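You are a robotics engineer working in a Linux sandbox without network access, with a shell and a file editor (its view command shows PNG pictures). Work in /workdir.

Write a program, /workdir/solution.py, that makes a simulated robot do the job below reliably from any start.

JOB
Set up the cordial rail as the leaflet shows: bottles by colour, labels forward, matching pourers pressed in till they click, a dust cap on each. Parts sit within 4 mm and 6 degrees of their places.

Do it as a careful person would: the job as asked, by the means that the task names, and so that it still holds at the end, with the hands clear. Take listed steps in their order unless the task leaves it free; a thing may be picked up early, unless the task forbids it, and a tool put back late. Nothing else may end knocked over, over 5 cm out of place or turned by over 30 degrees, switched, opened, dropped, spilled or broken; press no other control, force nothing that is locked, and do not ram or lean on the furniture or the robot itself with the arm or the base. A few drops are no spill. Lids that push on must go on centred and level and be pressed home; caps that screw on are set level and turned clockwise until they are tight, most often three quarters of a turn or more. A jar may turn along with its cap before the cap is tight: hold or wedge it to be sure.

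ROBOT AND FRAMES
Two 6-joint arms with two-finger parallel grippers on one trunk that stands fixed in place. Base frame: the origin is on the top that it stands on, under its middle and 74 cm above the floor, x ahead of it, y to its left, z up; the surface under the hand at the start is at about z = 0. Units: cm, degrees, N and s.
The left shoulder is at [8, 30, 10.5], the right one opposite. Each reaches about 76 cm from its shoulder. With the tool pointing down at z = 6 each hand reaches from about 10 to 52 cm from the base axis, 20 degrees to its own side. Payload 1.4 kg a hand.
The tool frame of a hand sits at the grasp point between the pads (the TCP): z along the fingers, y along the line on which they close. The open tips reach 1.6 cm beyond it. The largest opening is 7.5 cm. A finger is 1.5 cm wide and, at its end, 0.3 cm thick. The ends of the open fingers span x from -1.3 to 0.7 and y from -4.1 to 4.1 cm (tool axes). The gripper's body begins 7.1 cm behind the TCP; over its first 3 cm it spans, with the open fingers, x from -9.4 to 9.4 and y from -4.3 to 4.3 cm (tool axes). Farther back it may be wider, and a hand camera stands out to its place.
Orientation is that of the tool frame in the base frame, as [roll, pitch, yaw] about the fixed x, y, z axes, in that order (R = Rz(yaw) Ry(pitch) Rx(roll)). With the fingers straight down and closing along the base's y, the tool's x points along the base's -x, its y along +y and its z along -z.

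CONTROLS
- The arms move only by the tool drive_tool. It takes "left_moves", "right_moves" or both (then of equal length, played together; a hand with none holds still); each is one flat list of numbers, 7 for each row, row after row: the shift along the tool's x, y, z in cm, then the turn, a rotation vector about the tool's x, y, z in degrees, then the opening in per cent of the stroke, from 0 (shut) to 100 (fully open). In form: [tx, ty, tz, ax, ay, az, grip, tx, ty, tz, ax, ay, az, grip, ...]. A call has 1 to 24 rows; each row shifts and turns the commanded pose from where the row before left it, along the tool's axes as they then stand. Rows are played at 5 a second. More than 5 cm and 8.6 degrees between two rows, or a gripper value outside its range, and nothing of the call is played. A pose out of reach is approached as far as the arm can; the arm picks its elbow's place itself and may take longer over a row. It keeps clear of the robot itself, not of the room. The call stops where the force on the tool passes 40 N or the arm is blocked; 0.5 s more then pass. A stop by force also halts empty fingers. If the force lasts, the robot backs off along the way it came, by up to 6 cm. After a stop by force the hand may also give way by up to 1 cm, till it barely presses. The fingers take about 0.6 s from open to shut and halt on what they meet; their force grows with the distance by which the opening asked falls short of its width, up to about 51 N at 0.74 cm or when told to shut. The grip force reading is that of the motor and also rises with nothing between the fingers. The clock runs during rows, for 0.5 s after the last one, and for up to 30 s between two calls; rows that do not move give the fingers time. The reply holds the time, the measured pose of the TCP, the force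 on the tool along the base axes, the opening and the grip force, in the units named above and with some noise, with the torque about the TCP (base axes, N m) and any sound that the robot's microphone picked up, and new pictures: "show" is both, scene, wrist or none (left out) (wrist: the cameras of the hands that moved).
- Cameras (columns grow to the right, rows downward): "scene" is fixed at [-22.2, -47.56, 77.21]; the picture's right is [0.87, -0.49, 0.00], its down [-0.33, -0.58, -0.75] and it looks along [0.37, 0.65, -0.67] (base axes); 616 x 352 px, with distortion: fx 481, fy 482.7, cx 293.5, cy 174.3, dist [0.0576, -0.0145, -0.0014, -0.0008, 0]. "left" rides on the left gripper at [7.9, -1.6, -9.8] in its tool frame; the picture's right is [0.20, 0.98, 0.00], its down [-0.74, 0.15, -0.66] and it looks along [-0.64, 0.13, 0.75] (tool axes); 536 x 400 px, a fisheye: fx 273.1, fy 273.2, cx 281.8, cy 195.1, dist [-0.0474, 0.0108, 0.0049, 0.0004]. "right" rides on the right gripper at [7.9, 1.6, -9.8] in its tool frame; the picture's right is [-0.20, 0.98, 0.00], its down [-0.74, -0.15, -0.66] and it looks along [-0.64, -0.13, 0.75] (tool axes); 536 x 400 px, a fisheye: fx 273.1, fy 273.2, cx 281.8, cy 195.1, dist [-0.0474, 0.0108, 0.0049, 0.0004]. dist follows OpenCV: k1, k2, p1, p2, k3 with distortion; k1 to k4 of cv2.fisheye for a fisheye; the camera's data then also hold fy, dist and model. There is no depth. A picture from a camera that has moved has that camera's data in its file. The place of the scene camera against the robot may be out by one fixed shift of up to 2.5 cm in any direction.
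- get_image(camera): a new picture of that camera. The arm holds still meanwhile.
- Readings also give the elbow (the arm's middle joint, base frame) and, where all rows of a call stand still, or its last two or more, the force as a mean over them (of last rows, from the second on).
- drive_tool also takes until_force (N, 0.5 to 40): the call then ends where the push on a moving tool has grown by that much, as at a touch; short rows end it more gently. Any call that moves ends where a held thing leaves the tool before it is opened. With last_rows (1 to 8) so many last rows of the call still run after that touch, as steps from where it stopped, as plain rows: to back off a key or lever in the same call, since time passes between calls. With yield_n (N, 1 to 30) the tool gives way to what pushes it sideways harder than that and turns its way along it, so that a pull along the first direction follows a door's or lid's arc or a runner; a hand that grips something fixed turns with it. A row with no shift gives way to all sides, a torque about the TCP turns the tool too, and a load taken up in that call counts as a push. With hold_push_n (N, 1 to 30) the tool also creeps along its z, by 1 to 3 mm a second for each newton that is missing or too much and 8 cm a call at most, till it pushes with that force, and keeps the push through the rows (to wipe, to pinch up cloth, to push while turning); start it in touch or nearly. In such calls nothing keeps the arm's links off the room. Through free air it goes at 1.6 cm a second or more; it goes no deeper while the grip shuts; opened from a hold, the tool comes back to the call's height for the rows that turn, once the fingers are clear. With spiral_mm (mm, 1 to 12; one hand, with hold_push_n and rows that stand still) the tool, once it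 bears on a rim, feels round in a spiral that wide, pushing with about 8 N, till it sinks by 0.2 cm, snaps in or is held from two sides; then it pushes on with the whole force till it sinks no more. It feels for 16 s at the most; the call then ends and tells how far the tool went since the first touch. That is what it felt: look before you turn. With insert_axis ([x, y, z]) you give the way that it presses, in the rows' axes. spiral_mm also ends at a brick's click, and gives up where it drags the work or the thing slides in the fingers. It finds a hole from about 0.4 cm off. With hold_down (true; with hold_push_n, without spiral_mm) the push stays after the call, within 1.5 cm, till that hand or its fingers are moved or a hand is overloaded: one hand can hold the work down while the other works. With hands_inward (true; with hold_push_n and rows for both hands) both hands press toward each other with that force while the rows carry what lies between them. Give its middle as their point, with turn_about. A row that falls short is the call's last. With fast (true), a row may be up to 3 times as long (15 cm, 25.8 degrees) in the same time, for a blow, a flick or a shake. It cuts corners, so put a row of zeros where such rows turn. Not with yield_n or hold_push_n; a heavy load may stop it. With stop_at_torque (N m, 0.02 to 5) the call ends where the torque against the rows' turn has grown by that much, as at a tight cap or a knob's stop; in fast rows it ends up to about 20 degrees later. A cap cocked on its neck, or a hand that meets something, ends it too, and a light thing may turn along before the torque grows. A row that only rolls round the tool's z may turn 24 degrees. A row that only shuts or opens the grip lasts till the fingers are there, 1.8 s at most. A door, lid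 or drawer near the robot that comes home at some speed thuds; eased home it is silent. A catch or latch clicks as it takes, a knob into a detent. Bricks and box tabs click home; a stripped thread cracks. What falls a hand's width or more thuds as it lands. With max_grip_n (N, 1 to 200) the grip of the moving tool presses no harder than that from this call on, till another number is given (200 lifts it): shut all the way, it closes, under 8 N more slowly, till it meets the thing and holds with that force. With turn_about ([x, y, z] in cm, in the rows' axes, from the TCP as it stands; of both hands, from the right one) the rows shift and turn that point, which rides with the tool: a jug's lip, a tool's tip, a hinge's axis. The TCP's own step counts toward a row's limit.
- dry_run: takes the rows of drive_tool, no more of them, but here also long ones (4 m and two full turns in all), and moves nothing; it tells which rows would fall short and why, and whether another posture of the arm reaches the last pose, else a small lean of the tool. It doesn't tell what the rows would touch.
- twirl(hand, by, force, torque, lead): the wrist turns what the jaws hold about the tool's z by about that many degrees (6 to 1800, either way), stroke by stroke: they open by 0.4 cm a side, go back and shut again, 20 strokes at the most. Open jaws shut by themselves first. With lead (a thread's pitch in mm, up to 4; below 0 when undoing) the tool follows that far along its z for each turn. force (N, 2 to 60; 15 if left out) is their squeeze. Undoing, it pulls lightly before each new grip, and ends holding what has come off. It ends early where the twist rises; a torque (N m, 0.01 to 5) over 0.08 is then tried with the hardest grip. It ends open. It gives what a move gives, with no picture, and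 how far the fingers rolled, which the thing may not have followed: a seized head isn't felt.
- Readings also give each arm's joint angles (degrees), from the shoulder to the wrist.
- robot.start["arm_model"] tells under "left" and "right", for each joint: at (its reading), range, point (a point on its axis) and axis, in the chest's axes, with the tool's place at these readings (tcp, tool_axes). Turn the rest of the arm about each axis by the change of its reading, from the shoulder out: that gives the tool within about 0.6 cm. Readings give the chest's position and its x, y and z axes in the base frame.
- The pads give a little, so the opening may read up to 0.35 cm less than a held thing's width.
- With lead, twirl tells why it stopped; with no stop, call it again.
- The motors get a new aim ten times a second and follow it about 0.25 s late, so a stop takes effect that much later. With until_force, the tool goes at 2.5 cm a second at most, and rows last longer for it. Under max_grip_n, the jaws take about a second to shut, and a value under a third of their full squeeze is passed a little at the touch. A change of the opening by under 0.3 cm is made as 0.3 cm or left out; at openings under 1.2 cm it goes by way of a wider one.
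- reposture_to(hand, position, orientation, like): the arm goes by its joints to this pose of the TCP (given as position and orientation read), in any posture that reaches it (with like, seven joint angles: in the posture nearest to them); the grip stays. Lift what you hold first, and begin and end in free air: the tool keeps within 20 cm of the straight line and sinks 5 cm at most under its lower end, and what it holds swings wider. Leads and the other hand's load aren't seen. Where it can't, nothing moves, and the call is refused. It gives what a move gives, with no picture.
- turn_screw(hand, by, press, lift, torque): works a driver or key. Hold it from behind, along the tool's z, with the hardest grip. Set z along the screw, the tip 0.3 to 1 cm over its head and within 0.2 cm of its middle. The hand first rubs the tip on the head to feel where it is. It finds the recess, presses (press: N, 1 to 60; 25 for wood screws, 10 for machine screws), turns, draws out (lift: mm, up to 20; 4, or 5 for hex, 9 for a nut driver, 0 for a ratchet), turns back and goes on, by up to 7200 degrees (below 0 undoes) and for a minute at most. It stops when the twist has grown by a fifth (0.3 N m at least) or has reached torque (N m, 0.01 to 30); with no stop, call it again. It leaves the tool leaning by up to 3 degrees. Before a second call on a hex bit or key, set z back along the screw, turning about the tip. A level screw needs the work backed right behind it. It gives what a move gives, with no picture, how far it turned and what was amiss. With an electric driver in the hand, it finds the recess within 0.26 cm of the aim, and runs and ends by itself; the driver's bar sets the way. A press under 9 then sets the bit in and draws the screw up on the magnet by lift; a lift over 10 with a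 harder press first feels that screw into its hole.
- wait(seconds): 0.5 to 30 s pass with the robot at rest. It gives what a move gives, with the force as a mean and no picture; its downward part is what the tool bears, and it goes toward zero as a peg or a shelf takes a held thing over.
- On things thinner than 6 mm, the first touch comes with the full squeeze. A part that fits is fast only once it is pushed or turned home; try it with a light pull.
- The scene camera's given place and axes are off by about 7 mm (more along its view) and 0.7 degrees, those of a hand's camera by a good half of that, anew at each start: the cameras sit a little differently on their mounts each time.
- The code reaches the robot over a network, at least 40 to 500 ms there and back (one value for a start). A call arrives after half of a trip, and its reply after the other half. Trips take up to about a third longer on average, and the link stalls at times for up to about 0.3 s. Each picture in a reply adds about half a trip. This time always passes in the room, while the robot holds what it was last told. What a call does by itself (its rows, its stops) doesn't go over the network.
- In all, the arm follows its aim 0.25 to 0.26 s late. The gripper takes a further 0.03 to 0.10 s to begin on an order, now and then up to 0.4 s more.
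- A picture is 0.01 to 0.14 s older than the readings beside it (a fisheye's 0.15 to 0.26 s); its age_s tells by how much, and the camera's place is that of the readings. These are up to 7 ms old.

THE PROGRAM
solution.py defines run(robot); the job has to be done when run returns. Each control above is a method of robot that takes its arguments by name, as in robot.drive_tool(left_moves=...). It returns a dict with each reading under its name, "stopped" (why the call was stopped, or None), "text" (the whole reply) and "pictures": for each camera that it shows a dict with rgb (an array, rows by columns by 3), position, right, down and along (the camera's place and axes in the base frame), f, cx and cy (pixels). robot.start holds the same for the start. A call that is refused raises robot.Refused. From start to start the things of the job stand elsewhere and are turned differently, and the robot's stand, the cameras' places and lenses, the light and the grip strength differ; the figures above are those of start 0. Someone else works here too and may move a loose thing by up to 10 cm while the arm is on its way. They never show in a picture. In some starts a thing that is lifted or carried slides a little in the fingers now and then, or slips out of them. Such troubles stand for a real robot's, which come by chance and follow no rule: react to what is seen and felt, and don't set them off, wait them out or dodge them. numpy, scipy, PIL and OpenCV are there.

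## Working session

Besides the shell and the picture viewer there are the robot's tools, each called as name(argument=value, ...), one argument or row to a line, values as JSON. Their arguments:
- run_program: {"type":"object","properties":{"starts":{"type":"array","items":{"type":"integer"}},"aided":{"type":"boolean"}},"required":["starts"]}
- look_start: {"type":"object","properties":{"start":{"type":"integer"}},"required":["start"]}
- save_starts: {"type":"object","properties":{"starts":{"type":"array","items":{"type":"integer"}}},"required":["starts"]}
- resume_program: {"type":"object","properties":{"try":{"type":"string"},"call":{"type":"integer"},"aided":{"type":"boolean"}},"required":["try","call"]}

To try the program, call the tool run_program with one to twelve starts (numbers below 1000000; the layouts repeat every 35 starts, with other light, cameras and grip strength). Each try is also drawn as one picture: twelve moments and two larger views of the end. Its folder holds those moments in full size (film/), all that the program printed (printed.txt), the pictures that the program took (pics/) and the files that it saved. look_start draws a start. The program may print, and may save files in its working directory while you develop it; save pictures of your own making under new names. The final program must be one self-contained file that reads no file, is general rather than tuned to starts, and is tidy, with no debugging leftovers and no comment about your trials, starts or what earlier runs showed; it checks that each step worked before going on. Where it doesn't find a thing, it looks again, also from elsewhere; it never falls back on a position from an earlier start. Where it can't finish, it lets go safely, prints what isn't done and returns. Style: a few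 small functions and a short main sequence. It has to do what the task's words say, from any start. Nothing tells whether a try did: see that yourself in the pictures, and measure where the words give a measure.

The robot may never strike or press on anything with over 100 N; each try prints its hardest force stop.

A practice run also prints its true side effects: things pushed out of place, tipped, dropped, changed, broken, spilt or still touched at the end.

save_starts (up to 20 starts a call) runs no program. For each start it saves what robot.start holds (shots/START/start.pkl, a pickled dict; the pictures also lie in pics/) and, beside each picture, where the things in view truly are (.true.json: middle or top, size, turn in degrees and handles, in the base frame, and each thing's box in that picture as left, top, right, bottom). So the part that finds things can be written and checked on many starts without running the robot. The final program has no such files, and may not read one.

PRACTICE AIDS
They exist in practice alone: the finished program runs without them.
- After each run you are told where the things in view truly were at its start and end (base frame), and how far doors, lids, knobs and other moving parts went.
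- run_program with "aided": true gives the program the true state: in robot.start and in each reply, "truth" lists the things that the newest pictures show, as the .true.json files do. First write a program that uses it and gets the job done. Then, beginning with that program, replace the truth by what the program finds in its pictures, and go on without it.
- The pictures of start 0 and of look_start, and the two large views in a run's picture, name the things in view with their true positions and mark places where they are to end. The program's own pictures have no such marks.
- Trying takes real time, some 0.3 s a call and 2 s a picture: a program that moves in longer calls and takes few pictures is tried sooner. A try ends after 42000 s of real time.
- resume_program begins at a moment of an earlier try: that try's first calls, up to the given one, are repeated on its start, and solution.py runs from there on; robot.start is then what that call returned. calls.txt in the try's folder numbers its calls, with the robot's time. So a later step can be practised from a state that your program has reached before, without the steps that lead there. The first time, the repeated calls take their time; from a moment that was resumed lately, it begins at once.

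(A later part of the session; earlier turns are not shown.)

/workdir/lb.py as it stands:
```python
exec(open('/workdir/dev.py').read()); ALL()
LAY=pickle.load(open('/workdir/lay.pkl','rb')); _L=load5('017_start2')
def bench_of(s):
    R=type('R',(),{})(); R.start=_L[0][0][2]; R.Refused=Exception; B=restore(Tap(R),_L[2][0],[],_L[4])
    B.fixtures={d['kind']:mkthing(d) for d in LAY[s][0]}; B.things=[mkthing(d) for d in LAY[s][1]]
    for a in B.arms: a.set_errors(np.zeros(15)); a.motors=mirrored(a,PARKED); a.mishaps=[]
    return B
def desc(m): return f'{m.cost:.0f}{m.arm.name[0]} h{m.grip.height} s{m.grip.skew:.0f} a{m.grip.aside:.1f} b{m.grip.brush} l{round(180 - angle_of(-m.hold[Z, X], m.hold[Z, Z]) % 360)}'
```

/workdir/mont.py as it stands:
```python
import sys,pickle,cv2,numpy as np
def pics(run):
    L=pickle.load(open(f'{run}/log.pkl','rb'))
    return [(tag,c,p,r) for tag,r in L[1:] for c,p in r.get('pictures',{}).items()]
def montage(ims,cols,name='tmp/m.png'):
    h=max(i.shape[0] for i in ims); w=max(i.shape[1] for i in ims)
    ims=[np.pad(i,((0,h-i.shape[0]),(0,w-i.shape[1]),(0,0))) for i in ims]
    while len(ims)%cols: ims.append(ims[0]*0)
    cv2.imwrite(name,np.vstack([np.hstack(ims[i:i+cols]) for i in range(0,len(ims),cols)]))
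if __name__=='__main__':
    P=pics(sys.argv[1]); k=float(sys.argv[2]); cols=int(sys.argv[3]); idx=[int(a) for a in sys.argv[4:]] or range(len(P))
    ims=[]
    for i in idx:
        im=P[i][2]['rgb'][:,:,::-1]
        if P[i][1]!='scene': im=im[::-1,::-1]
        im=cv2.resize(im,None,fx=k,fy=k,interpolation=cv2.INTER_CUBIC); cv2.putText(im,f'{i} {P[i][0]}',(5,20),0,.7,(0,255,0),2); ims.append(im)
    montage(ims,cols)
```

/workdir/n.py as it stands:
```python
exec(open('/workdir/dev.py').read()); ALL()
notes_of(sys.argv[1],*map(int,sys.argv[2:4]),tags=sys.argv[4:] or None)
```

```bash
cd /workdir && cat p/g_choose.py p/h_handle.py
```

```text
# ---------------------------------------------------------------- choosing a grasp

SPINS = np.arange(0, 360, 10)


@dataclass
class Grip:
    """How a thing is held: a height on its axis meets a point (x, z) of the pads."""
    height: float
    pad: tuple
    width: float
    opening: float
    leans: tuple = range(-130, 131, 10)  # of the tool off the thing's axis, about its own y or x
    about: int = Y
    force: float = 40.0
    cost: float = 0.0
    for_seat: bool = True
    skew: float = 0.0                    # of the open fingers about the tool's z; they turn the thing as they shut
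    aside: float = 0.0                   # of the open fingers along the tool's y; they centre the thing as they shut
    brush: float = 0.0                   # how much nearer than usual they may come to other things

    def holds(self):
        """Poses of the tool in the thing's frame, by their lean and their spin about its axis."""
        leans = turn(self.about, 180 - np.array(self.leans))[:, None] @ turn(Z, self.skew)
        return turn(Z, SPINS) @ shift(z=self.height) @ leans @ shift(-self.pad[0], self.aside, -self.pad[1])


GRIPS = {"bottle": (Grip(8.4, (-0.3, 0.5), 5.2, 7.0, (*range(-130, -49, 10), *range(50, 131, 10))),
                    Grip(9.1, (-0.3, 0.5), 5.2, 7.0, (-40, -30, 30, 40)),
                    Grip(15.3, (-0.3, 0.6), 2.65, 4.6, cost=2.5),
                    Grip(14.6, (-0.2, 0.9), 2.7, 3.6, cost=8, for_seat=False)),
         "pourer": (Grip(4.3, (-0.15, 0.8), 0.9, 2.6, range(-50, 101, 10)),
                    Grip(4.3, (-0.15, 0.8), 0.9, 1.8, range(-50, 101, 10), cost=1.5),
                    Grip(6.0, (-0.15, 0.9), 0.7, 1.7, range(-100, 121, 10), cost=3),
                    Grip(2.5, (-0.2, 0.8), 2.9, 4.5, for_seat=False),
                    Grip(1.0, (-0.15, 0.8), 1.7, 3.2, range(-220, -89, 10), cost=1, for_seat=False)),
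         "cap": (Grip(3.7, (-0.15, 1.05), 1.7, 3.6, force=4),
                 Grip(4.2, (-0.15, 1.05), 1.7, 2.7, force=4, cost=1.5),
                 Grip(1.3, (-0.15, 1.05), 1.7, 3.0, force=4, cost=1.5, for_seat=False),
                 Grip(2.6, (-0.1, 1.2), 5.2, 6.6, (-90, 90), about=X, force=4, cost=2, for_seat=False))}
SEAT_GRIPS = {"bottle": Grip(14.8, (-0.2, 0.8), 2.7, 4.6, range(40, 111, 10)),
              "pourer": Grip(4.2, (-0.15, 0.8), 0.9, 2.6, range(-50, 101, 10)),
              "cap": Grip(3.2, (-0.2, 0.6), 1.7, 3.6, force=22)}
# How far above its seat a thing starts to bind, and how hard it is pressed home.
BINDS, PRESS_FORCES = {"bottle": 0.0, "pourer": 0.3, "cap": 1.0}, {"pourer": 33, "cap": 27}
LIFTS = {"bottle": shift(z=4.6), "pourer": shift(z=4.0), "cap": shift(z=5.8)}
BACK, BOTTLE_WEIGHT = shift(z=-5), 3.4


@dataclass
class Place:
    """Where a thing goes: in or on a seat whose rim it meets so far above, or else on the table."""
    offset: np.ndarray = field(compare=False)
    seat: Thing = None
    entry: float = field(default=0.0, compare=False)
    colour: int = DARK
    cost: float = 0.0

    @property
    def pose(self):
        return level(self.seat.pose @ self.offset) if self.seat else self.offset


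@dataclass
class Move:
    cost: float
    arm: Arm
    thing: Thing
    grip: Grip
    hold: np.ndarray
    place: Place = None


def awkwardness(arm, thing, grip, tools, solids):
    """How bad each pose of the tool is for taking a thing up or setting it down; infinite if it can't be done."""
    lifts = grip not in SEAT_GRIPS.values()
    there, back, above = (joints_for(arm.base, stage) for stage in (tools, tools @ BACK, LIFTS[thing.kind] @ tools if lifts else tools))
    leeway = np.min([arm.leeway(joints) for joints in (there, back, above)], 0)
    room = np.where((leeway > 0) & (np.abs(tools[..., Z, Y]) < 0.52) & (np.abs(there - back).max(-1) < 40), 9.0, -9)
    way_in = [(there + part * (back - there), grip.opening, 0.3 * part) for part in (0, 1, 0.3, 0.6)]
    for joints, gap, spare in way_in + lifts * [(above, grip.width, 0.3)]:
        free = room > 0.15
        room[free] = np.minimum(room[free], clearance(arm, joints[free], solids, gap, floor=grip.brush - 0.6) + grip.brush - spare)
    cost = (1 + room / 2) / room ** 2 + (30 + 5 * leeway) / leeway ** 2
    cost += 4 * tools[..., Z, Y] ** 2 + (there[..., 4] / 70) ** 2 + (there[..., 5] / 150) ** 2
    for mishap in arm.mishaps:
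        cost += 2.5 * np.exp(-(((tools - mishap) / (0.6, 0.6, 0.6, 10)) ** 2).sum((-1, -2)))
    return np.where(room > 0.15, cost, np.inf)


def hold_costs(bench, thing, pose, solids, seated=False, grips=None):
    """The cost of holding a thing at a pose, by arm, by grip and lean, and by spin."""
    def costs(arm, grip):
        tools, leans = pose @ grip.holds(), np.array(grip.leans)[:, None]
        cost = awkwardness(arm, thing, grip, tools, solids) + ((np.abs(leans) - 30) / 80) ** 2 + grip.cost / 2
        if thing.kind == "bottle":
            cost += ((np.abs(leans) - 30) / 46) ** 2 + (grip.height - 8.4) * norm(pose[:2, Z]) ** 2
        if seated:
            next_to_none = np.convolve(np.isinf(cost).all(1), (1, 0, 1))[1:-1, None]  # a thing may settle at another lean
            cost += 3 * thing.moves * next_to_none
            cost += np.where(grip.for_seat & (0 <= leans) & (leans <= 110), strain(arm, thing, tools).clip(0, 10) / 5, np.inf)
        return cost

    return np.array([np.vstack([costs(arm, grip) for grip in grips or GRIPS[thing.kind]]) for arm in bench.arms])


def label_costs(thing, spins):
    """The cost of setting a thing down turned away from where its label belongs."""
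    return (thing.kind == "bottle") * (wrap(spins) != 0) * (3 + np.abs(wrap(spins)) / 40) * (1 + thing.moves)


def label_unseen(thing):
    """For each spin of a hold, whether the hand's camera would see no edge of the thing's label."""
    return (thing.kind == "bottle") * (np.abs(np.abs(wrap(SPINS + 180)) - LABEL_HALF) > 45)


def spare_places(bench, thing, slacks=(0,)):
    """Free places on the table: a pourer lies there, a cap or a fallen bottle may; with slack, raised and aslant."""
    radius, solids = max(part[2] for part in BULK[thing.kind]), obstacles(bench, thing)
    may_lie = {"bottle": 0.5 * (not thing.upright), "pourer": 1, "cap": 0.5}[thing.kind]
    for x, y, yaw, slant, chance in RANDOM.uniform((8, -1, 0, -1, 0), (55, 1, 360, 1, 1), (1500, 5)):
        point, slack = np.array([x, 35 * (y + y ** 3), 1]), RANDOM.choice(slacks)
        if (inland := from_edge(bench.fixtures["rail"], point)) > 8 and (room := min(solid.distance(point) for solid in solids)) > 6.5:
            pose, cost = shift(*point[:2], slack) @ turn(Z, yaw), 8 * slack + 2 * abs(y) + 20 / room + 30 / inland
            lying = turn(Y, 90 + 65 * slant * min(slack, 1)) @ shift(z=-thing.length / 2)
            if chance > may_lie:
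                yield Place(pose, cost=cost)
            elif room > thing.length / 2 + 2:
                yield Place(pose @ shift(z=radius + abs(lying[Z, 3])) @ lying, cost=cost + 15 * (thing.kind == "bottle"))


def cheapest(bench, thing, grips, costs, place=None):
    arm, row, spin = np.unravel_index(np.argmin(costs), np.shape(costs))
    grip, holds = [(grip, holds) for grip in grips for holds in grip.holds()][row]
    return Move(np.min(costs), bench.arms[arm], thing, grip, holds[spin], place)


def makeshifts(thing):
    """Further grips for a light or lying thing that is hard to get at, cheapest first: off centre, askew, brushing past things."""
    for cost, skew, brush in ((2, 0, 0), (7, 20, 0), (9, 0, 0.3), (13, 40, 0), (20, 0, 0.7), (25, 20, 0.7)):
        if not (thing.upright and (skew or thing.kind == "bottle")):
            yield cost, [replace(grip, cost=grip.cost + 2 * cost, opening=grip.opening + skew / 45, brush=brush, skew=side * skew,
                                 aside=0 if skew else side * min(0.6, (grip.opening - grip.width) / 2 - 0.15))
                         for grip, side in product(GRIPS[thing.kind], (-1, 1))]


def plan_take(bench, thing, solids):
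    best = cheapest(bench, thing, GRIPS[thing.kind], hold_costs(bench, thing, thing.pose, solids))
    for cost, grips in makeshifts(thing):
        if best.cost > cost + 5:
            makeshift = cheapest(bench, thing, grips, hold_costs(bench, thing, thing.pose, solids, grips=grips))
            best = min(best, makeshift, key=lambda move: move.cost)
    return best


def plan_move(bench, thing, place, detours=False):
    """The next move of a thing: to its place, or to a spare one where it can be taken anew."""
    solids = obstacles(bench, thing)
    take, give = hold_costs(bench, thing, thing.pose, solids), hold_costs(bench, thing, place.pose, solids, seated=True)
    onward = label_unseen(thing) + (give[..., None, :] + label_costs(thing, SPINS - SPINS[:, None])).min(-1)
    best = cheapest(bench, thing, GRIPS[thing.kind], take + onward, place)
    if not detours:
        return best
    for count, spare in enumerate(spare_places(bench, thing) if best.cost > take.min() + give.min() + 5 else ()):
        if count > (30 if best.cost < 25 else 90):
            break
        rest = hold_costs(bench, thing, spare.pose, solids)
        detour = cheapest(bench, thing, GRIPS[thing.kind], take + rest + (rest + onward).min() + spare.cost + 3 * thing.moves, spare)
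        best = min(best, detour, key=lambda move: move.cost)
    anyhow = plan_take(bench, thing, solids)
    return best if best.cost <= anyhow.cost + give.min() + 15 * bench.tries.count(place) else anyhow


def plan_clearing(bench, thing):
    """The move that takes away a loose thing which leaves no good hold on this one, if there is such a thing."""
    hemmed_in = plan_take(bench, thing, obstacles(bench, thing)).cost
    for other in bench.things if hemmed_in > 8 else ():
        if not other.place:
            move = plan_take(bench, other, obstacles(bench, other))
            if move.cost + plan_take(bench, thing, obstacles(bench, thing, other)).cost + 4 < hemmed_in:
                return move
    return None


def plugged_bottles(places):
    """The solids of bottles with their pourers in these places."""
    return [solid for place, (kind, z) in product(places, (("bottle", 0), ("pourer", PLUG_HEIGHT)))
            for solid in Thing(kind, place.pose @ shift(z=z)).solids()]


def cramped(bench, pockets):
    """The colours of the pockets where no hand could put a cap on once all bottles have their pourers."""
    solids = obstacles(bench) + plugged_bottles(pockets)
    caps = [Thing("cap", pocket.pose @ shift(z=PLUG_HEIGHT + CAP_HEIGHT), pocket.colour) for pocket in pockets]
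    return [cap.colour for cap in caps if hold_costs(bench, cap, cap.pose, solids, seated=True).min() > 25]


def boxed_in(bench, places):
    """A pourer or cap that would be hard to get at once bottles stand in these places, if there is one."""
    small = [thing for thing in bench.things if thing.kind != "bottle" and not thing.place]
    solids = obstacles(bench, *(thing for thing in bench.things if not thing.place))
    later = solids + plugged_bottles(places)
    for thing in small:
        if thing.tries < 3 and plan_take(bench, thing, later).cost >= max(8, plan_take(bench, thing, solids).cost + 4):
            return thing
    return None


def crowding(bench, kind, places):
    """How hard each of the places would be to get at with the others filled."""
    def cost(one):
        others = [solid for other in stand_ins if other is not one for solid in other.solids()]
        return -2 * np.log(np.exp(-hold_costs(bench, one, one.pose, solids + others, seated=True) / 2).sum() + 1e-6)

    solids = obstacles(bench, *(thing for thing in bench.things if thing.place in places))
    stand_ins = [Thing(kind, place.pose) for place in places]
    return [cost(one) for one in stand_ins]


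def strain(arm, thing, tools):
    """How hard it is on the soft joints to press a thing home with the tool at each pose; at 10 they near their limit."""
    joints = joints_for(arm.base, tools)
    bend = np.nan_to_num(spring(joints - arm.offsets, -PRESS_FORCES.get(thing.kind, 0)))
    return ((bend / 10) ** 4).sum(-1) + (2 - arm.leeway(joints + bend)).clip(0) * 3


def plan_in_seat(bench, thing):
    """The hold for pressing or turning a thing where it sits."""
    grip = SEAT_GRIPS[thing.kind]
    tools, blind = level(thing.pose) @ grip.holds(), np.array(grip.leans)[:, None] < 0
    costs = [awkwardness(arm, thing, grip, tools, obstacles(bench, thing)) + strain(arm, thing, tools) + 9 * blind for arm in bench.arms]
    return cheapest(bench, thing, [grip], np.add(costs, label_unseen(thing)), thing.place)


# ---------------------------------------------------------------- taking, giving and pressing

PROBES = ((0, 0), (0, 0), (0, -0.25), (0, 0.25), (0.25, 0), (-0.25, 0))
IN_HAND = (0.4, 0.05, 0.4, 1, 3, 1)
LOOSE = {kind: (1, 1, 0.5, tilt, tilt, 5) for kind, tilt in zip(BULK, (0.8, 2.5, 3))}
SLIDES = [shift(x, 0, z) @ turn(Y, tilt) for x, z, tilt in product(*[np.linspace(-1.2, 1.2, 5)] * 2, range(-90, 91, 9))]
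SEEN = 0.33


def refit(thing, view, spread=None):
    """Measures a resting thing anew, as the hand that took the picture sees it; tells whether it is there."""
    bench, before = view.arm.bench, thing.pose
    solids = bench.solids(thing) + (view.arm.held.solids() if view.arm.held else [])
    earlier = [other for other in bench.views if other.number >= thing.since and other is not view]
    views = nearest_views(earlier, thing.middle, solids, 4) + [view]
    spread = (FLAT if thing.upright else LYING) if spread is None else spread
    share = (fit if thing.done else locate)(thing, views, spread, solids)[-1]
    note("refit", thing, view, share, likeness(thing, [view], solids))
    if share < (SEEN / 2 if thing.kind == "rail" else SEEN):
        thing.pose = before
    return thing.pose is not before


def refit_held(arm, views):
    """Measures how a thing sits in the fingers, in which it may have slid; a cap is oval in their squeeze."""
    def slid(slide):
        return replace(arm.held, pose=arm.tool @ slide @ arm.in_hand @ oval)

    def fitted(thing):
        if thing.kind == "bottle":
            locate(thing, views, (0.3, 0.3, 0.3, 1, 1, 8), solids, thing.pose @ shift(z=8))
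        return fit(thing, views, IN_HAND, solids, arm.tool), thing.pose @ inv(oval)

    if not holding(arm):
        raise Setback(f"the {arm.held.name} has slipped out")
    squeeze, closing = (arm.held.kind == "cap") * max(1 - arm.gap / 1.8, 0), turn(Z, angle_of(*arm.in_hand[Y, 1::-1]))
    oval, solids = closing @ np.diag((1 - squeeze, 1 + squeeze, 1, 1)) @ inv(closing), arm.bench.solids()
    shares, pose = fitted(slid(np.eye(4)))
    if shares.min() < 0.45:
        likely = sorted(map(slid, SLIDES), key=lambda thing: -likeness(thing, views, solids))[:8]
        shares, pose = max([(shares + 0.05, pose), *map(fitted, likely)], key=lambda pair: pair[0].sum())
        note("slid", replace(arm.held, pose=pose), views[-1], shares)
    arm.held.pose, arm.in_hand = pose, inv(arm.tool) @ pose
    for view in views:
        note("held" if view is views[-1] else "side", replace(arm.held, pose=pose @ oval), view, shares, arm.gap)
    return shares.mean() > SEEN


def holding(arm):
    return arm.held and abs(arm.gap - arm.held_by.width) < 0.25 + 0.15 * arm.held_by.width


def reach_for(move):
    """Brings the open fingers round a thing, measuring it twice on the way."""
    arm, thing, grip = move.arm, move.thing, move.grip
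    planned, point = (level(thing.pose) if thing.upright else thing.pose) @ move.hold, apply(thing.pose, grip.height * UP)[0]

    def measured():
        if not refit(thing, look(arm), LOOSE[thing.kind] if thing.place else None):
            thing.unsure, thing.since = not thing.place, arm.bench.looks
            raise Setback(f"the {thing.name} is not where it was")
        return shift(*apply(thing.pose, grip.height * UP)[0] - point) @ planned

    if move.cost == np.inf:
        raise Setback(f"no hand can get at the {thing.name}")
    arm.grip(grip.opening, grip.force)
    travel(arm, arm.solve(planned @ BACK), () if thing.place else (19, 12, 6))
    tool = measured()
    arm.creep(tool @ BACK, 1.0, 0.2)
    arm.slide(tool @ shift(z=-1))
    arm.creep(measured(), 0.4, 0.1)


def grasp(move):
    arm, thing, grip = move.arm, move.thing, move.grip
    arm.handled = thing
    reach_for(move)
    arm.grip(0, grip.force)
    note("gripped", thing, None, arm.gap)
    pivot = inv(arm.tool) @ thing.pose @ shift(z=grip.height)
    squared = nudge(np.r_[pivot[:3, 3] * (1, 0, 1), np.degrees(np.cross(pivot[:3, Z], pivot[:3, Z] * (1, 0, 1)))])
    arm.held, arm.held_by, arm.in_hand = thing, grip, squared @ shift(*-pivot[:3, 3]) @ pivot @ shift(z=-grip.height)
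    if not holding(arm):
        raise Setback(f"the {thing.name} is not between the fingers")
    if thing.kind == "bottle":
        arm.bear(BOTTLE_WEIGHT, arm.joints)


def carry(move):
    arm, thing = move.arm, move.thing
    grasp(move)
    thing.place, thing.moves, thing.clicked = None, thing.moves + 1, False
    arm.slide(LIFTS[thing.kind] @ arm.tool)
    refit_held(arm, [look(arm)])
    put(arm, move.place)


def trim(move):
    """Turns and centres a bottle in its pocket without lifting it out."""
    arm = move.arm
    grasp(move)
    look_at(arm.bench, [arm.held], [look(arm)])
    for _ in range(2):
        if measure(arm, move.place):
            arm.creep(shift(z=0.1) @ move.place.pose @ inv(arm.in_hand), 0.3, 0.08)
    let_go(arm)


def press(move):
    grasp(move)
    push_home(move.arm)
    let_go(move.arm)


def measure(arm, place):
    """Measures the held thing, and any seat for it, which the other hand sees from the side; tells whether that worked."""
    if not place.seat:
        return refit_held(arm, [look(arm)])
    side, own = look(arm.other), look(arm)
    side.open &= ~hand_pixels(arm.other.lens, inv(side.pose) @ arm.tool, arm.gap)
    refit(place.seat, own)
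    note("seat", place.seat, side)
    return refit_held(arm, [aligned(side, place.seat, arm.bench.solids(place.seat) + arm.held.solids()), own])


def hover(arm, places):
    """Brings the held thing over the handiest of the places; tells that place, and the thing's spin there."""
    thing, tools = arm.held, np.array([place.pose @ turn(Z, SPINS) @ inv(arm.in_hand) for place in places])
    costs = awkwardness(arm, thing, arm.held_by, tools, obstacles(arm.bench)) + strain(arm, thing, tools).clip(0, 10) / 5
    costs += label_costs(thing, SPINS) + [[place.cost] for place in places]
    if np.isinf(costs).all():
        raise Setback(f"the {thing.name} cannot be set down as it is held")
    best = np.unravel_index(costs.argmin(), costs.shape)
    place, spin = places[best[0]], turn(Z, SPINS[best[1]])
    travel(arm, arm.solve(LIFTS[thing.kind] @ tools[best]))
    if place.seat:
        look_at(arm.bench, [replace(thing, pose=place.pose @ spin), thing], [look(arm)])
    return place, spin


def lower(arm, place, aside):
    """Lines the held thing up over its place, so much aside, and lets it down; tells whether it went in."""
    def over(height):
        return shift(z=height) @ place.pose @ aside @ inv(arm.in_hand)

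    for height, tolerance in ((place.entry + 0.9, 0.2), (place.entry + 0.35, 0.08)) if place.seat else ((1.0, 0.3),):
        unseen = not measure(arm, place) and place.seat
        if unseen or norm(twist(inv(arm.tool) @ over(height))[3:]) > 15:
            return False
        arm.creep(over(height), 0.5, tolerance)
    bind = BINDS[arm.held.kind] if place.seat else 0
    for step in arm.line_to(over(bind), 0.35):
        arm.correct(step)
        if (arm.tool - step)[Z, 3] > 0.7:
            break
    seen = measure(arm, place)
    off = (arm.held.pose - place.pose)[:3, 3]
    note("down", arm.held, None, off, arm.lead)
    return not place.seat or (seen and off[Z] < bind + 0.9 and norm(off[:2]) < 0.7 and arm.held.pose[Z, Z] > 0.97)


def push_home(arm):
    """Presses the held thing straight down into its seat, harder and harder, till it clicks or gives way."""
    thing, start = arm.held, arm.joints
    sink = arm.solve(shift(z=-np.clip((thing.pose - thing.place.pose)[Z, 3], 0.2, 1.2)) @ arm.tool) - start
    arm.heading = np.sign(sink) * (np.abs(sink) > 0.2 * np.abs(sink).max())
    for force in range(3, PRESS_FORCES[thing.kind] + 1, 3):
        off = (thing.pose - thing.place.pose)[:3, 3]
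        enough = thing.clicked or (thing.kind == "cap" and np.abs(arm.aim - arm.motors).max() > 18.5)
        if holding(arm) and not enough and off[Z] > -1 and norm(off[:2]) < 1.3:
            arm.bear(-force, start + sink * min(1, force / 21))
    note("press", thing, None, arm.load, thing.clicked, off, arm.aim - arm.motors, arm.gap)


def put(arm, place=None):
    """Sets the held thing down at a place, or else wherever that is handy, presses it home in a seat, and lets go."""
    thing, places = arm.held, [place] if place else list(spare_places(arm.bench, arm.held, (0, 0, 0, 0.4, 0.7, 1, 2, 3)))
    for probe in PROBES:
        place, spin = hover(arm, places)
        if lower(arm, place, shift(*probe) @ spin):
            thing.place = place.seat and place
            if thing.place and thing.kind in PRESS_FORCES and strain(arm, thing, arm.tool) < 8:
                park(arm.other)
                arm.grip(0, SEAT_GRIPS[thing.kind].force)
                push_home(arm)
            return let_go(arm)
        arm.slide(shift(z=max(0.3, (LIFTS[thing.kind] @ place.pose - thing.pose)[Z, 3])) @ arm.tool)
    raise Setback(f"the {thing.name} does not go in")


def let_go(arm):
    park(arm.other)
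    arm.relax()
    thing, arm.held = arm.held, None
    thing.since = arm.bench.looks
    arm.grip(arm.held_by.opening, 10)
    refit(thing, look(arm), LOOSE[thing.kind])
    arm.slide(arm.tool @ BACK)


def recover(arm):
    """Frees a hand after a setback: it eases off, backs away, and puts what it still carries on the table."""
    thing, bench = arm.held, arm.bench
    if thing and (thing.place or not holding(arm)):
        arm.relax()
        arm.take_command()
        arm.held, thing.since = None, bench.looks
        if not thing.place:
            lose(bench, thing)
        arm.grip(max(arm.gap + 1.8, arm.held_by.opening), 10)
    solids = obstacles(bench) + limbs(arm.other, arm.other.joints)
    if clearance(arm, arm.joints[None], solids, arm.gap, arm.held, arm.in_hand) < 3:
        back_off(arm, solids)
    arm.take_command()
    if arm.held:
        put(arm)


def lose(bench, thing):
    """Takes a thing, and all that sat on it, to have fallen onto the table somewhere below."""
    thing.pose = shift(z=(not thing.upright) - thing.pose[Z, 3]) @ thing.pose
    thing.unsure, thing.place, thing.done = True, None, False
    for rider in bench.things:
        if rider.place and rider.place.seat is thing:
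            lose(bench, rider)
```

```bash
cd /workdir && cat p/b_arm.py; export OMP_NUM_THREADS=1; python3 short.py 048_start453 | cut -c1-420 | head -8; python3 n.py 048_start453 0 9999 move setback state | cut -c1-170 | head -60
```

```text
# ---------------------------------------------------------------- driving an arm

FRICTION = np.array([0.45, 0.85, 1.05, 1.0, 0.75, 0.7])
STIFFNESS = np.radians([80, 80, 80, 10, 10, 10])
LEVERS = np.array([0.7, 0.7, 0.6, 0.42, 0.3, 0.15])
STROKE = 7.5
RANDOM = np.random.default_rng(0)


def refined(path, step):
    """A path of postures with more of them in between, about so many cm apart."""
    return np.vstack([np.linspace(a, b, int(norm((b - a) * LEVERS) / step) + 2) for a, b in zip(path, path[1:])])


def paced(path, pace):
    """One posture for each row along a path, easing in and out."""
    path = refined(path, 1.0)
    tools = links(np.zeros(3), path)[-1]
    covered = np.r_[0, np.cumsum(norm(twist(inv(tools[:-1]) @ tools[1:]) * (1, 1, 1, 0.5, 0.5, 0.5), axis=1) + 1e-6)]
    rows = np.arange(1, covered[-1] / pace + 5)
    marks = np.cumsum(np.minimum(rows, rows[::-1]).clip(0, 4))
    return np.transpose([np.interp(marks / marks[-1] * covered[-1], covered, angles) for angles in path.T])


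def spring(motors, load):
    """How far the soft motors have to be aimed beyond their place to bear a load, or to press with a negative one."""
    frames = links(np.zeros(3), motors)
    return torques(frames, frames[-1][..., :3, 3], load * UP) / STIFFNESS


class Arm:
    """One arm. Its motors are what the robot reads; its joints are where the links really stand."""

    def __init__(self, robot, name, bench):
        self.robot, self.name, self.bench, self.lens = robot, name, bench, robot.start["pictures"][name]
        self.heading, self.friction, self.opening, self.load = np.zeros(6), FRICTION, STROKE, 0.0
        self.handled = self.held = self.held_by = self.in_hand = self.tip_pixels = self.table_colour = None
        self.mishaps = []
        self.set_errors(np.zeros(15))
        self.read(robot.start)
        self.first_bent, self.first_position = self.bent, robot.start[name + "_position"]
        self.aim, self.command = self.motors, self.reading

    def set_errors(self, errors):
        """Takes on six joint offsets, the shift and turn of the camera on its mount, and the shift of the base."""
        self.errors, self.offsets = errors, errors[:6]
        self.mount, self.base = MOUNTS[self.name] @ nudge(errors[6:12]), BASES[self.name] + errors[12:]

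    def read(self, reply):
        roll, pitch, yaw = reply[self.name + "_orientation"]
        self.reading = shift(*reply[self.name + "_position"]) @ turn(Z, yaw) @ turn(Y, pitch) @ turn(X, roll)
        self.motors, self.gap = joints_for(BASES[self.name], self.reading), reply[self.name + "_finger_gap"]
        self.posture = reply[self.name + "_joint angles"]
        if self.handled:
            self.handled.clicked |= any(sound in str(reply.get("heard")) for sound in ("click", "snap"))
        if self.held:
            self.held.pose = self.tool @ self.in_hand

    @property
    def other(self):
        return self.bench.arms[self is self.bench.arms[0]]

    @property
    def bent(self):
        return self.motors + sag(self.motors, self.load) - self.heading * (0.16, 0, 0, 0, 0, 0)

    @property
    def joints(self):
        return self.bent + self.offsets

    @property
    def tool(self):
        return links(self.base, self.joints)[-1]

    def leeway(self, joints):
        """How far postures are from the end of a joint's range, or from bringing the wrist over the base."""
        wrist = UPPER * np.sin(np.radians(joints[..., 1])) + FORE * np.sin(np.radians(joints[..., 1:3].sum(-1) - BEND))
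        wrist = SHOULDER + wrist + WRIST * np.sin(np.radians(joints[..., 1:4].sum(-1)))
        ranges = np.minimum(joints - self.offsets - LOWEST, HIGHEST - joints + self.offsets).min(-1)
        return np.nan_to_num(np.minimum(ranges, 3 * (wrist - 4)), nan=-99)

    def solve(self, tools):
        joints = joints_for(self.base, tools)
        if np.min(self.leeway(joints)) < -2:
            raise Setback("a pose is out of reach")
        return joints

    def play(self, aims, **options):
        """Sends motor angles as steps of the tool. A stop ends a press; a row that falls short leaves it on."""
        rows, before, self.bench.busy = [], self.command, self
        for tool in links(BASES[self.name], np.array(aims))[-1]:
            whole = twist(inv(self.command) @ tool)
            for left in range(int(max(norm(whole[:3]) / 4.8, norm(whole[3:]) / 8.4)) + 1, 0, -1):
                step = np.round(twist(inv(self.command) @ tool) / left, 2)
                self.command = self.command @ nudge(step)
                rows += [*step.tolist(), round(100 * self.opening / STROKE, 1)]
        for first in range(0, len(rows), 7 * 24):
            try:
                reply = self.robot.drive_tool(**{self.name + "_moves": rows[first:first + 7 * 24]}, **options)
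            except self.robot.Refused as refusal:
                raise Setback(str(refusal)) from refusal
            self.read(reply)
            if reply["stopped"] or "out of reach" in reply["text"]:
                if reply["stopped"] or self.load >= 0:
                    self.aim, before, self.load = self.motors, self.reading, max(self.load, 0)
                self.command = before
                raise Setback(reply["stopped"] or f"the {self.name} arm fell short")
        self.aim = aims[-1]

    def follow(self, path, pace=3.5):
        """Moves through postures, leading each motor by its friction, which it learns on the way."""
        goals = paced(np.vstack([self.joints, path]), pace) - self.offsets
        reached, run, aims = self.motors, np.zeros(6), []
        for goal in goals - sag(goals, self.load):
            moving = np.abs(goal - reached) > np.where(np.sign(goal - reached) == self.heading, 0, 0.2)
            heading = np.where(moving, np.sign(goal - reached), self.heading)
            run = run * (heading == self.heading) + moving * np.abs(goal - reached)
            reached, self.heading = np.where(moving, goal, reached), heading
            aims.append(reached + heading * self.friction + spring(reached, self.load))
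        self.play(aims + aims[-1:])
        felt = np.clip(self.lead * self.heading, 0.4 * FRICTION, 1.6 * FRICTION)
        self.friction = np.where(run > 1.5, 0.65 * self.friction + 0.35 * felt, self.friction)

    @property
    def lead(self):
        return self.aim - self.motors - spring(self.motors, self.load)

    def line_to(self, tool, step):
        whole = twist(inv(self.tool) @ tool)
        count = int(norm(whole * (1, 1, 1, 0.1, 0.1, 0.1)) / step) + 1
        return self.tool @ nudge(np.outer(np.arange(1, count + 1) / count, whole))

    def slide(self, tool):
        self.follow(self.solve(self.line_to(tool, 0.5)), pace=1.0)
        self.expect(tool)

    def expect(self, tool):
        note("lag", None, None, norm((self.tool - tool)[:3, 3]))
        if norm((self.tool - tool)[:3, 3]) > 1.3 + 0.6 * abs(self.load):
            raise Setback(f"the {self.name} hand is held up")

    def correct(self, tool):
        """One step toward a pose nearby; no motor leads by much more than its friction, so a touch stays light."""
        step = self.solve(tool) - self.joints
        moving = np.abs(step) * LEVERS > np.where(np.sign(step) == self.heading, 0.01, 0.06)
        lead = np.clip(self.lead * np.sign(step), 0.75 * self.friction, 2 * self.friction) * np.sign(step)
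        self.heading = np.where(moving, np.sign(step), self.heading)
        self.play(self.aim + np.outer((0.6, 1, 1), moving * (step + lead - self.lead)))

    def creep(self, tool, step, tolerance):
        """Goes to a pose nearby in small steps, correcting each by the readings."""
        for pose in self.line_to(tool, step)[:-1]:
            self.correct(pose)
            self.expect(pose)
        for _ in range(7):
            if norm(np.r_[(self.tool - tool)[:3, 3] * (1, 1, 0.5), 0.08 * twist(inv(tool) @ self.tool)[3:]]) > tolerance:
                self.correct(tool)

    def bear(self, load, joints):
        """Eases over to aiming at a posture with a load in the hand, or pressing down there with a negative one."""
        rows, self.load = int(abs(load - self.load) / 1.5) + 3, load
        aim = joints - self.offsets - sag(self.motors, load) + self.heading * self.friction + spring(self.motors, load)
        self.play(np.linspace(self.aim, aim, rows)[1:])

    def relax(self):
        """Eases off until the motors neither push nor pull."""
        for _ in range(1 + (self.load < 0)):
            rest = self.motors + sag(self.motors, self.load) - sag(self.motors)
            rows, self.load = int(abs(self.load) / 2.5) + 3, 0.0
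            self.play(np.linspace(self.aim, rest, rows)[1:])

    def grip(self, opening, force=200):
        self.opening = min(opening, STROKE)
        self.play([self.aim] * 4, max_grip_n=force)

    def take_command(self):
        """Makes sure of the commanded pose, which rows only move by steps that the robot may cut short."""
        command = links(BASES[self.name], self.aim)[-1]
        angles = Rotation.from_matrix(command[:3, :3]).as_euler("xyz", degrees=True)
        with suppress(self.robot.Refused):
            self.read(self.robot.reposture_to(hand=self.name, position=command[:3, 3].tolist(),
                                              orientation=angles.tolist(), like=self.posture))
            self.command = command
048_start453 114 right [-93.8, -3.6, 0.0, 64.3, -1.0, 89.4, 2.2] [3.57, -71.71, 62.37] ['right hand out of reach, approached as far as the arm can: row 9 (row 9: the arm would meet the other arm; short by 2.3 cm and 3.0 degrees)']
048_start453 1009 right [-24.4, 0.8, 0.0, 53.8, 80.4, 56.9, -23.0] [38.07, -36.19, 37.4] ['right hand out of reach, approached as far as the arm can: row 13 (row 13: the arm would meet the other arm; short by 2.1 cm and 4.0 degrees)']
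048_start453 1010 right [-24.4, 0.6, 0.0, 53.8, 80.2, 56.9, -23.0] [38.04, -36.19, 37.52] ['right hand out of reach, approached as far as the arm can: row 1 (row 1: the arm would meet the other arm; short by 0.4 cm and 1.0 degrees)']
048_start453 1076 right [-29.4, 6.5, 0.0, 24.6, 79.5, 65.6, -41.5] [37.35, -42.82, 49.35] ['right hand out of reach, approached as far as the arm can: row 6 (row 6: the arm would meet the other arm; short by 0.5 cm and 1.0 degrees)']
048_start453 1077 right [-29.4, 6.5, 0.0, 24.7, 79.5, 65.6, -41.5] [37.35, -42.81, 49.35] ['right hand out of reach, approached as far as the arm can: row 1 (row 1: the arm would meet the other arm; short by 0.7 cm and 1.0 degrees)']
048_start453 1142 right [-47.4, -0.7, 0.0, 43.4, 75.3, 65.0, -3.3] [32.53, -48.75, 44.47] ['right hand out of reach, approached as far as the arm can: row 3 (row 3: the arm would meet the other arm; short by 2.2 cm and 4.0 degrees)']
048_start453 1143 right [-47.4, -0.7, 0.0, 43.4, 75.4, 64.8, -3.3] [32.53, -48.7, 44.44] ['right hand out of reach, approached as far as the arm can: row 1 (row 1: the arm would meet the other arm; short by 1.0 cm and 2.0 degrees)']
048_start453 1144 left [88.1, 32.6, 0.0, 54.5, 54.3, 123.8, 34.0] [14.88, -21.36, 20.08] ['left hand out of reach, approached as far as the arm can: row 1 (row 1: the arm would meet the other arm; short by 0.7 cm and 2.0 degrees)']
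72 state  0 stock 358 54 296
72 state  1 bottle 358 54 296
80 move purple bottle 12.08 left h15.3/s0/a0.0/b0 70 True
108 setback  the purple bottle cannot be looked at
137 state  2 bottle 609 90 298
147 move purple bottle 11.68 left h15.3/s0/a0.0/b0 70 True
212 setback  the left hand is held up
225 state  3 pourer 832 109 273
232 move purple pourer 20.00 right h2.5/s0/a0.0/b0 100 False
269 state  4 pourer 924 118 273
277 move purple pourer 6.69 left h4.3/s0/a0.0/b0 90 True
352 state  5 pourer 1089 128 274
393 state  6 cap 1160 131 274
399 move cap 0.41 right h3.7/s0/a0.0/b0 20 False
434 state  7 cap 1259 150 275
442 move cap 29.84 right h1.3/s0/a0.0/b0 -50 False
494 state  8 cap 1385 169 275
506 move cap 10.14 left h3.7/s0/a0.0/b0 90 True
586 state  9 cap 1567 184 276
619 state  10 bottle 1638 188 276
627 move red bottle 2.07 right h9.1/s0/a0.0/b0 30 True
700 state  11 bottle 1789 202 277
710 move green bottle 12.37 left h9.1/s0/a0.0/b0 30 False
754 state  12 bottle 1908 220 277
765 move green bottle 11.11 left h15.3/s0/a0.0/b0 50 True
794 setback  the right arm finds no free way
818 state  13 bottle 2068 248 278
828 move green bottle 7.51 left h8.4/s0/a0.0/b0 70 True
902 state  14 bottle 2242 261 278
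910 move yellow bottle 10.06 right h9.1/s0/a0.0/b0 30 False
960 state  15 bottle 2374 281 279
972 move yellow bottle 4.66 left h15.3/s0/a0.0/b0 50 True
1009 setback  the right arm fell short
1036 state  16 bottle 2541 300 279
1045 move yellow bottle 4.57 left h15.3/s0/a0.0/b0 50 True
1076 setback  the right arm fell short
1103 state  17 bottle 2720 323 280
1111 move yellow bottle 4.91 left h15.3/s0/a0.0/b0 50 True
1142 setback  the right arm fell short
1171 state  18 bottle 2872 342 280
1178 move yellow bottle 4.71 left h15.3/s0/a0.0/b0 50 True
1210 setback  the right arm fell short
1238 state  19 bottle 3037 359 281
1247 move yellow bottle 4.70 left h15.3/s0/a0.0/b0 50 True
1281 setback  the right arm fell short
1305 state  20 bottle 3186 377 281
1314 move yellow bottle 4.73 left h15.3/s0/a0.0/b0 50 True
1350 setback  the right arm fell short
1378 state  21 bottle 3340 396 282
1387 move yellow bottle 4.64 left h15.3/s0/a0.0/b0 50 True
1421 setback  the right arm fell short
1448 state  22 bottle 3504 415 283
1456 move yellow bottle 4.77 left h15.3/s0/a0.0/b0 50 True
1488 setback  the right arm fell short
1515 state  23 bottle 3665 436 283
1523 move yellow bottle 5.21 left h15.3/s0/a0.0/b0 50 True
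1551 setback  the right arm fell short
1578 state  24 bottle 3825 458 284
1587 move yellow bottle 4.61 left h15.3/s0/a0.0/b0 50 True
1617 setback  the right arm fell short
```

```bash
cd /workdir; cat t126.py; cat t127.py; cat dev.py | head -80
```

```text
exec(open('/workdir/lb.py').read())
for run in sys.argv[1:]:
    log,notes,S,V,lens=load5(run); R=type('R',(),{})(); R.start=log[0][2]; R.Refused=Exception; B=restore(Tap(R),S[1],[],lens)
    for i,(n,k,r) in enumerate(log):
        if n=='drive_tool' and 'other arm' in r['text']:
            a=B.arms['right_moves' in k]; o=a.other; a.held=o.held=None; a.read(r); o.read(r)
            f=lambda q:[clearance(a,a.motors[None],[s],a.gap,floor=-99)[0] for s in limbs(o,q)[:4]]
            base=clearance(a,a.motors[None],KEEP_OUT,a.gap,floor=-99)[0]
            print(run[:3]+run[9:],i,a.name[0],np.round(mirrored(o,o.motors)).astype(int),np.round(f(o.motors),1),f'base {base:.1f} |',*[f'{min(f(mirrored(o,np.r_[s,0,0]))):.1f}' for s in ((35,-50,116,-6),(90,0,60,0),(90,15,45,0),(110,15,45,0),(135,15,45,0),(135,0,60,0))])
exec(open('/workdir/lb.py').read())
for run in sys.argv[1:]:
    log,notes,S,V,lens=load5(run); R=type('R',(),{})(); R.start=log[0][2]; R.Refused=Exception; B=restore(Tap(R),S[1],[],lens); out=[]
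    for a in B.arms:
        Q=[]
        for n,k,r in log:
            if n=='reposture_to' and k['hand']==a.name: a.read(r); Q.append(a.motors)
        c,d=(clearance(a,np.array(Q),limbs(a.other,mirrored(a.other,P)),4,floor=-9) for P in (PARKED,LEANING_AWAY)); out.append(f'{a.name} {(c<2).sum()}/{len(c)} min {c.min():.1f} -> {d[c<2].min() if (c<2).any() else 0:.1f}')
    print(run,*out,'| own room',[round(clearance(a,mirrored(a,LEANING_AWAY)[None],B.solids(),4)[0]) for a in B.arms])
import pickle,glob,sys,os,time,json
from mont import montage
def use(*parts):
    for n in parts: exec(compile(open(f'/workdir/p/{n}.py').read(),f'p/{n}.py','exec'),globals())
use('a_geom')
np.set_printoptions(precision=2,suppress=True,linewidth=220)
def load(run): return pickle.load(open(f'runs/{run}/log.pkl','rb'))
_P={}
def pic(run,call,cam):
    if (run,cam) not in _P:
        fs=sorted(glob.glob(f'runs/{run}/pics/*_{cam}.png'),key=lambda f:int(os.path.basename(f).split('_')[0]))
        _P[run,cam]=dict(zip([i for i,l in enumerate(load(run)[0]) if cam in l[2].get('pictures',{})],fs))
    return cv2.imread(_P[run,cam][call])[:,:,::-1].copy()
def truth(log):
    T=[]
    for _,_,r in log:
        for t in r.get('truth',[]):
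            if 'centre' in t and not any(u['name']==t['name'] and norm(np.subtract(u['centre'],t['centre']))<.8 for u in T): T.append(t)
    return T
def show(ims,cols,k=1,flip=True,labels=None):
    out=[]
    for i,im in enumerate(ims):
        im=im[:,:,::-1]
        if flip: im=im[::-1,::-1]
        im=cv2.resize(im,None,fx=k,fy=k,interpolation=cv2.INTER_CUBIC if k>1 else cv2.INTER_AREA); cv2.putText(im,str(labels[i] if labels else i),(4,16),0,.5,(0,255,0),1); out.append(im)
    montage(out,cols)
class Fake:
    def __init__(s,run,log):
        s.start=dict(log[0][2]); s.start['pictures']={c:{**p,'rgb':pic(run,0,c)} for c,p in s.start['pictures'].items()}
def survey_views(run):
    log,notes=load(run); R=Fake(run,log); arms={h:Arm(R,h,None) for h in BASES}; V=[]
    for a in arms.values(): a.first_bent=a.bent; a.errors=np.zeros(15)
    for n in notes:
        if n[1]=='view':
            a=arms[n[2]]; a.motors,a.heading,a.gap=n[3:6]; V.append(View(a,pic(run,n[0],n[2])))
    return list(arms.values()),V,truth(log)
S8=[f'008_start{s}' for s in (0,1,2,3,4,5,6,7,8,9,11)]
def calibrated(run,again=False):
    arms,V,T=survey_views(run); f=f'runs/{run}/cal2.pkl'
    for a in arms: a.tip_pixels=find_fingertips([v for v in V if v.arm is a])
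    if again or not os.path.exists(f):
        calibrate(arms,V); pickle.dump(([a.errors for a in arms],[v.play for v in V]),open(f,'wb'))
    E,Pl=pickle.load(open(f,'rb'))
    for a,e in zip(arms,E): a.set_errors(e)
    for v,p in zip(V,Pl): v.place(p)
    return arms,V,T
NAMES={'cherry':0,'red':0,'lemon':1,'yellow':1,'mint':2,'green':2,'violet':3,'purple':3}
def crop(v,at,half,n=240,img=None):
    a=np.array(at)-v.eye; d=norm(a); a=a/d; r=unit(np.cross(a,UP)); dn=np.cross(a,r); f=n/2/half*d
    yy,xx=np.mgrid[:n,:n]; W=a+((xx-n/2)[...,None]*r+(yy-n/2)[...,None]*dn)/f
    u=v.pixels(v.eye+W).astype(np.float32); im=cv2.remap(v.rgb if img is None else img,u,None,cv2.INTER_CUBIC)
    def pr(Y): Y=(np.array(Y)-v.eye)@np.c_[r,dn,a]; return Y[...,:2]/Y[...,2:]*f+n/2
    return im,pr
def dots(im,px,c=(0,255,255),r=1):
    for p in np.reshape(px,(-1,2)):
        if np.isfinite(p).all() and abs(p).max()<5000: cv2.circle(im,(int(p[0]*16),int(p[1]*16)),int(r*16),c,-1,cv2.LINE_AA,4)
def side(v,at,zr,half=4,k=40,step=1):
    at=np.array([at[0],at[1],0.]); r=unit(np.cross(at-v.eye,UP)); xs=np.arange(-half,half,1/k); zs=np.arange(zr[1],zr[0],-1/k)
    im=cv2.remap(v.rgb,v.pixels(at+xs[None,:,None]*r+zs[:,None,None]*UP).astype(np.float32),None,cv2.INTER_CUBIC)
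    for z in np.arange(np.ceil(zr[0]),zr[1],step):
        cv2.putText(im,f'{z:g}',(0,int((zr[1]-z)*k)+3),0,.4,(0,0,255),1)
        for x in np.arange(-half+1,half,step): dots(im,np.array([(x+half)*k,(zr[1]-z)*k]))
    return im
def xyz(T): return np.r_[T[:3,3],angle_of(T[1,0],T[0,0])]
def true_things(T):
    out=[]
    for t in T:
        w=t['name'].split(); k=w[-1]
        if k in BULK:
            th=Thing(k,shift(*t['centre'])@turn(Z,t['yaw'])@turn(Y,t['tilt'] if t['tilt']>30 else 0)@shift(z=-BULK[k][-1][1]/2),NAMES.get(w[0],DARK)); th.t=t; out.append(th)
    return out
def versus(th,TT):
    u=min([u for u in TT if u.name==th.name],key=lambda u:norm(u.middle-th.middle)); c=u.pose[:3,2]@th.pose[:3,2]
    return u,th.middle-u.middle,np.degrees(np.arccos(np.clip(abs(c) if th.kind=='cap' else c,-1,1)))
def draw(th,v,half=6,n=200,txt=''):
    im,pr=crop(v,th.middle if th.kind in BULK else th.pose[:3,3],half,n); dots(im,pr(apply(th.pose,outline(th,v.eye)[0])),r=.5); cv2.putText(im,txt,(4,n-6),0,.45,(255,0,0),1); return im
def ALL(): use(*[os.path.basename(f)[:-3] for f in sorted(glob.glob('/workdir/p/[b-j]_*.py'))],'x_tap')
def mkthing(d): t=Thing.__new__(Thing); vars(t).update(pickle.loads(pickle.dumps(d))); return t
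def opened(run,k=-1):
    log,notes,S,V,lens=load5(run); R=type('R',(),{})(); R.start=log[0][2]; R.Refused=Exception
```

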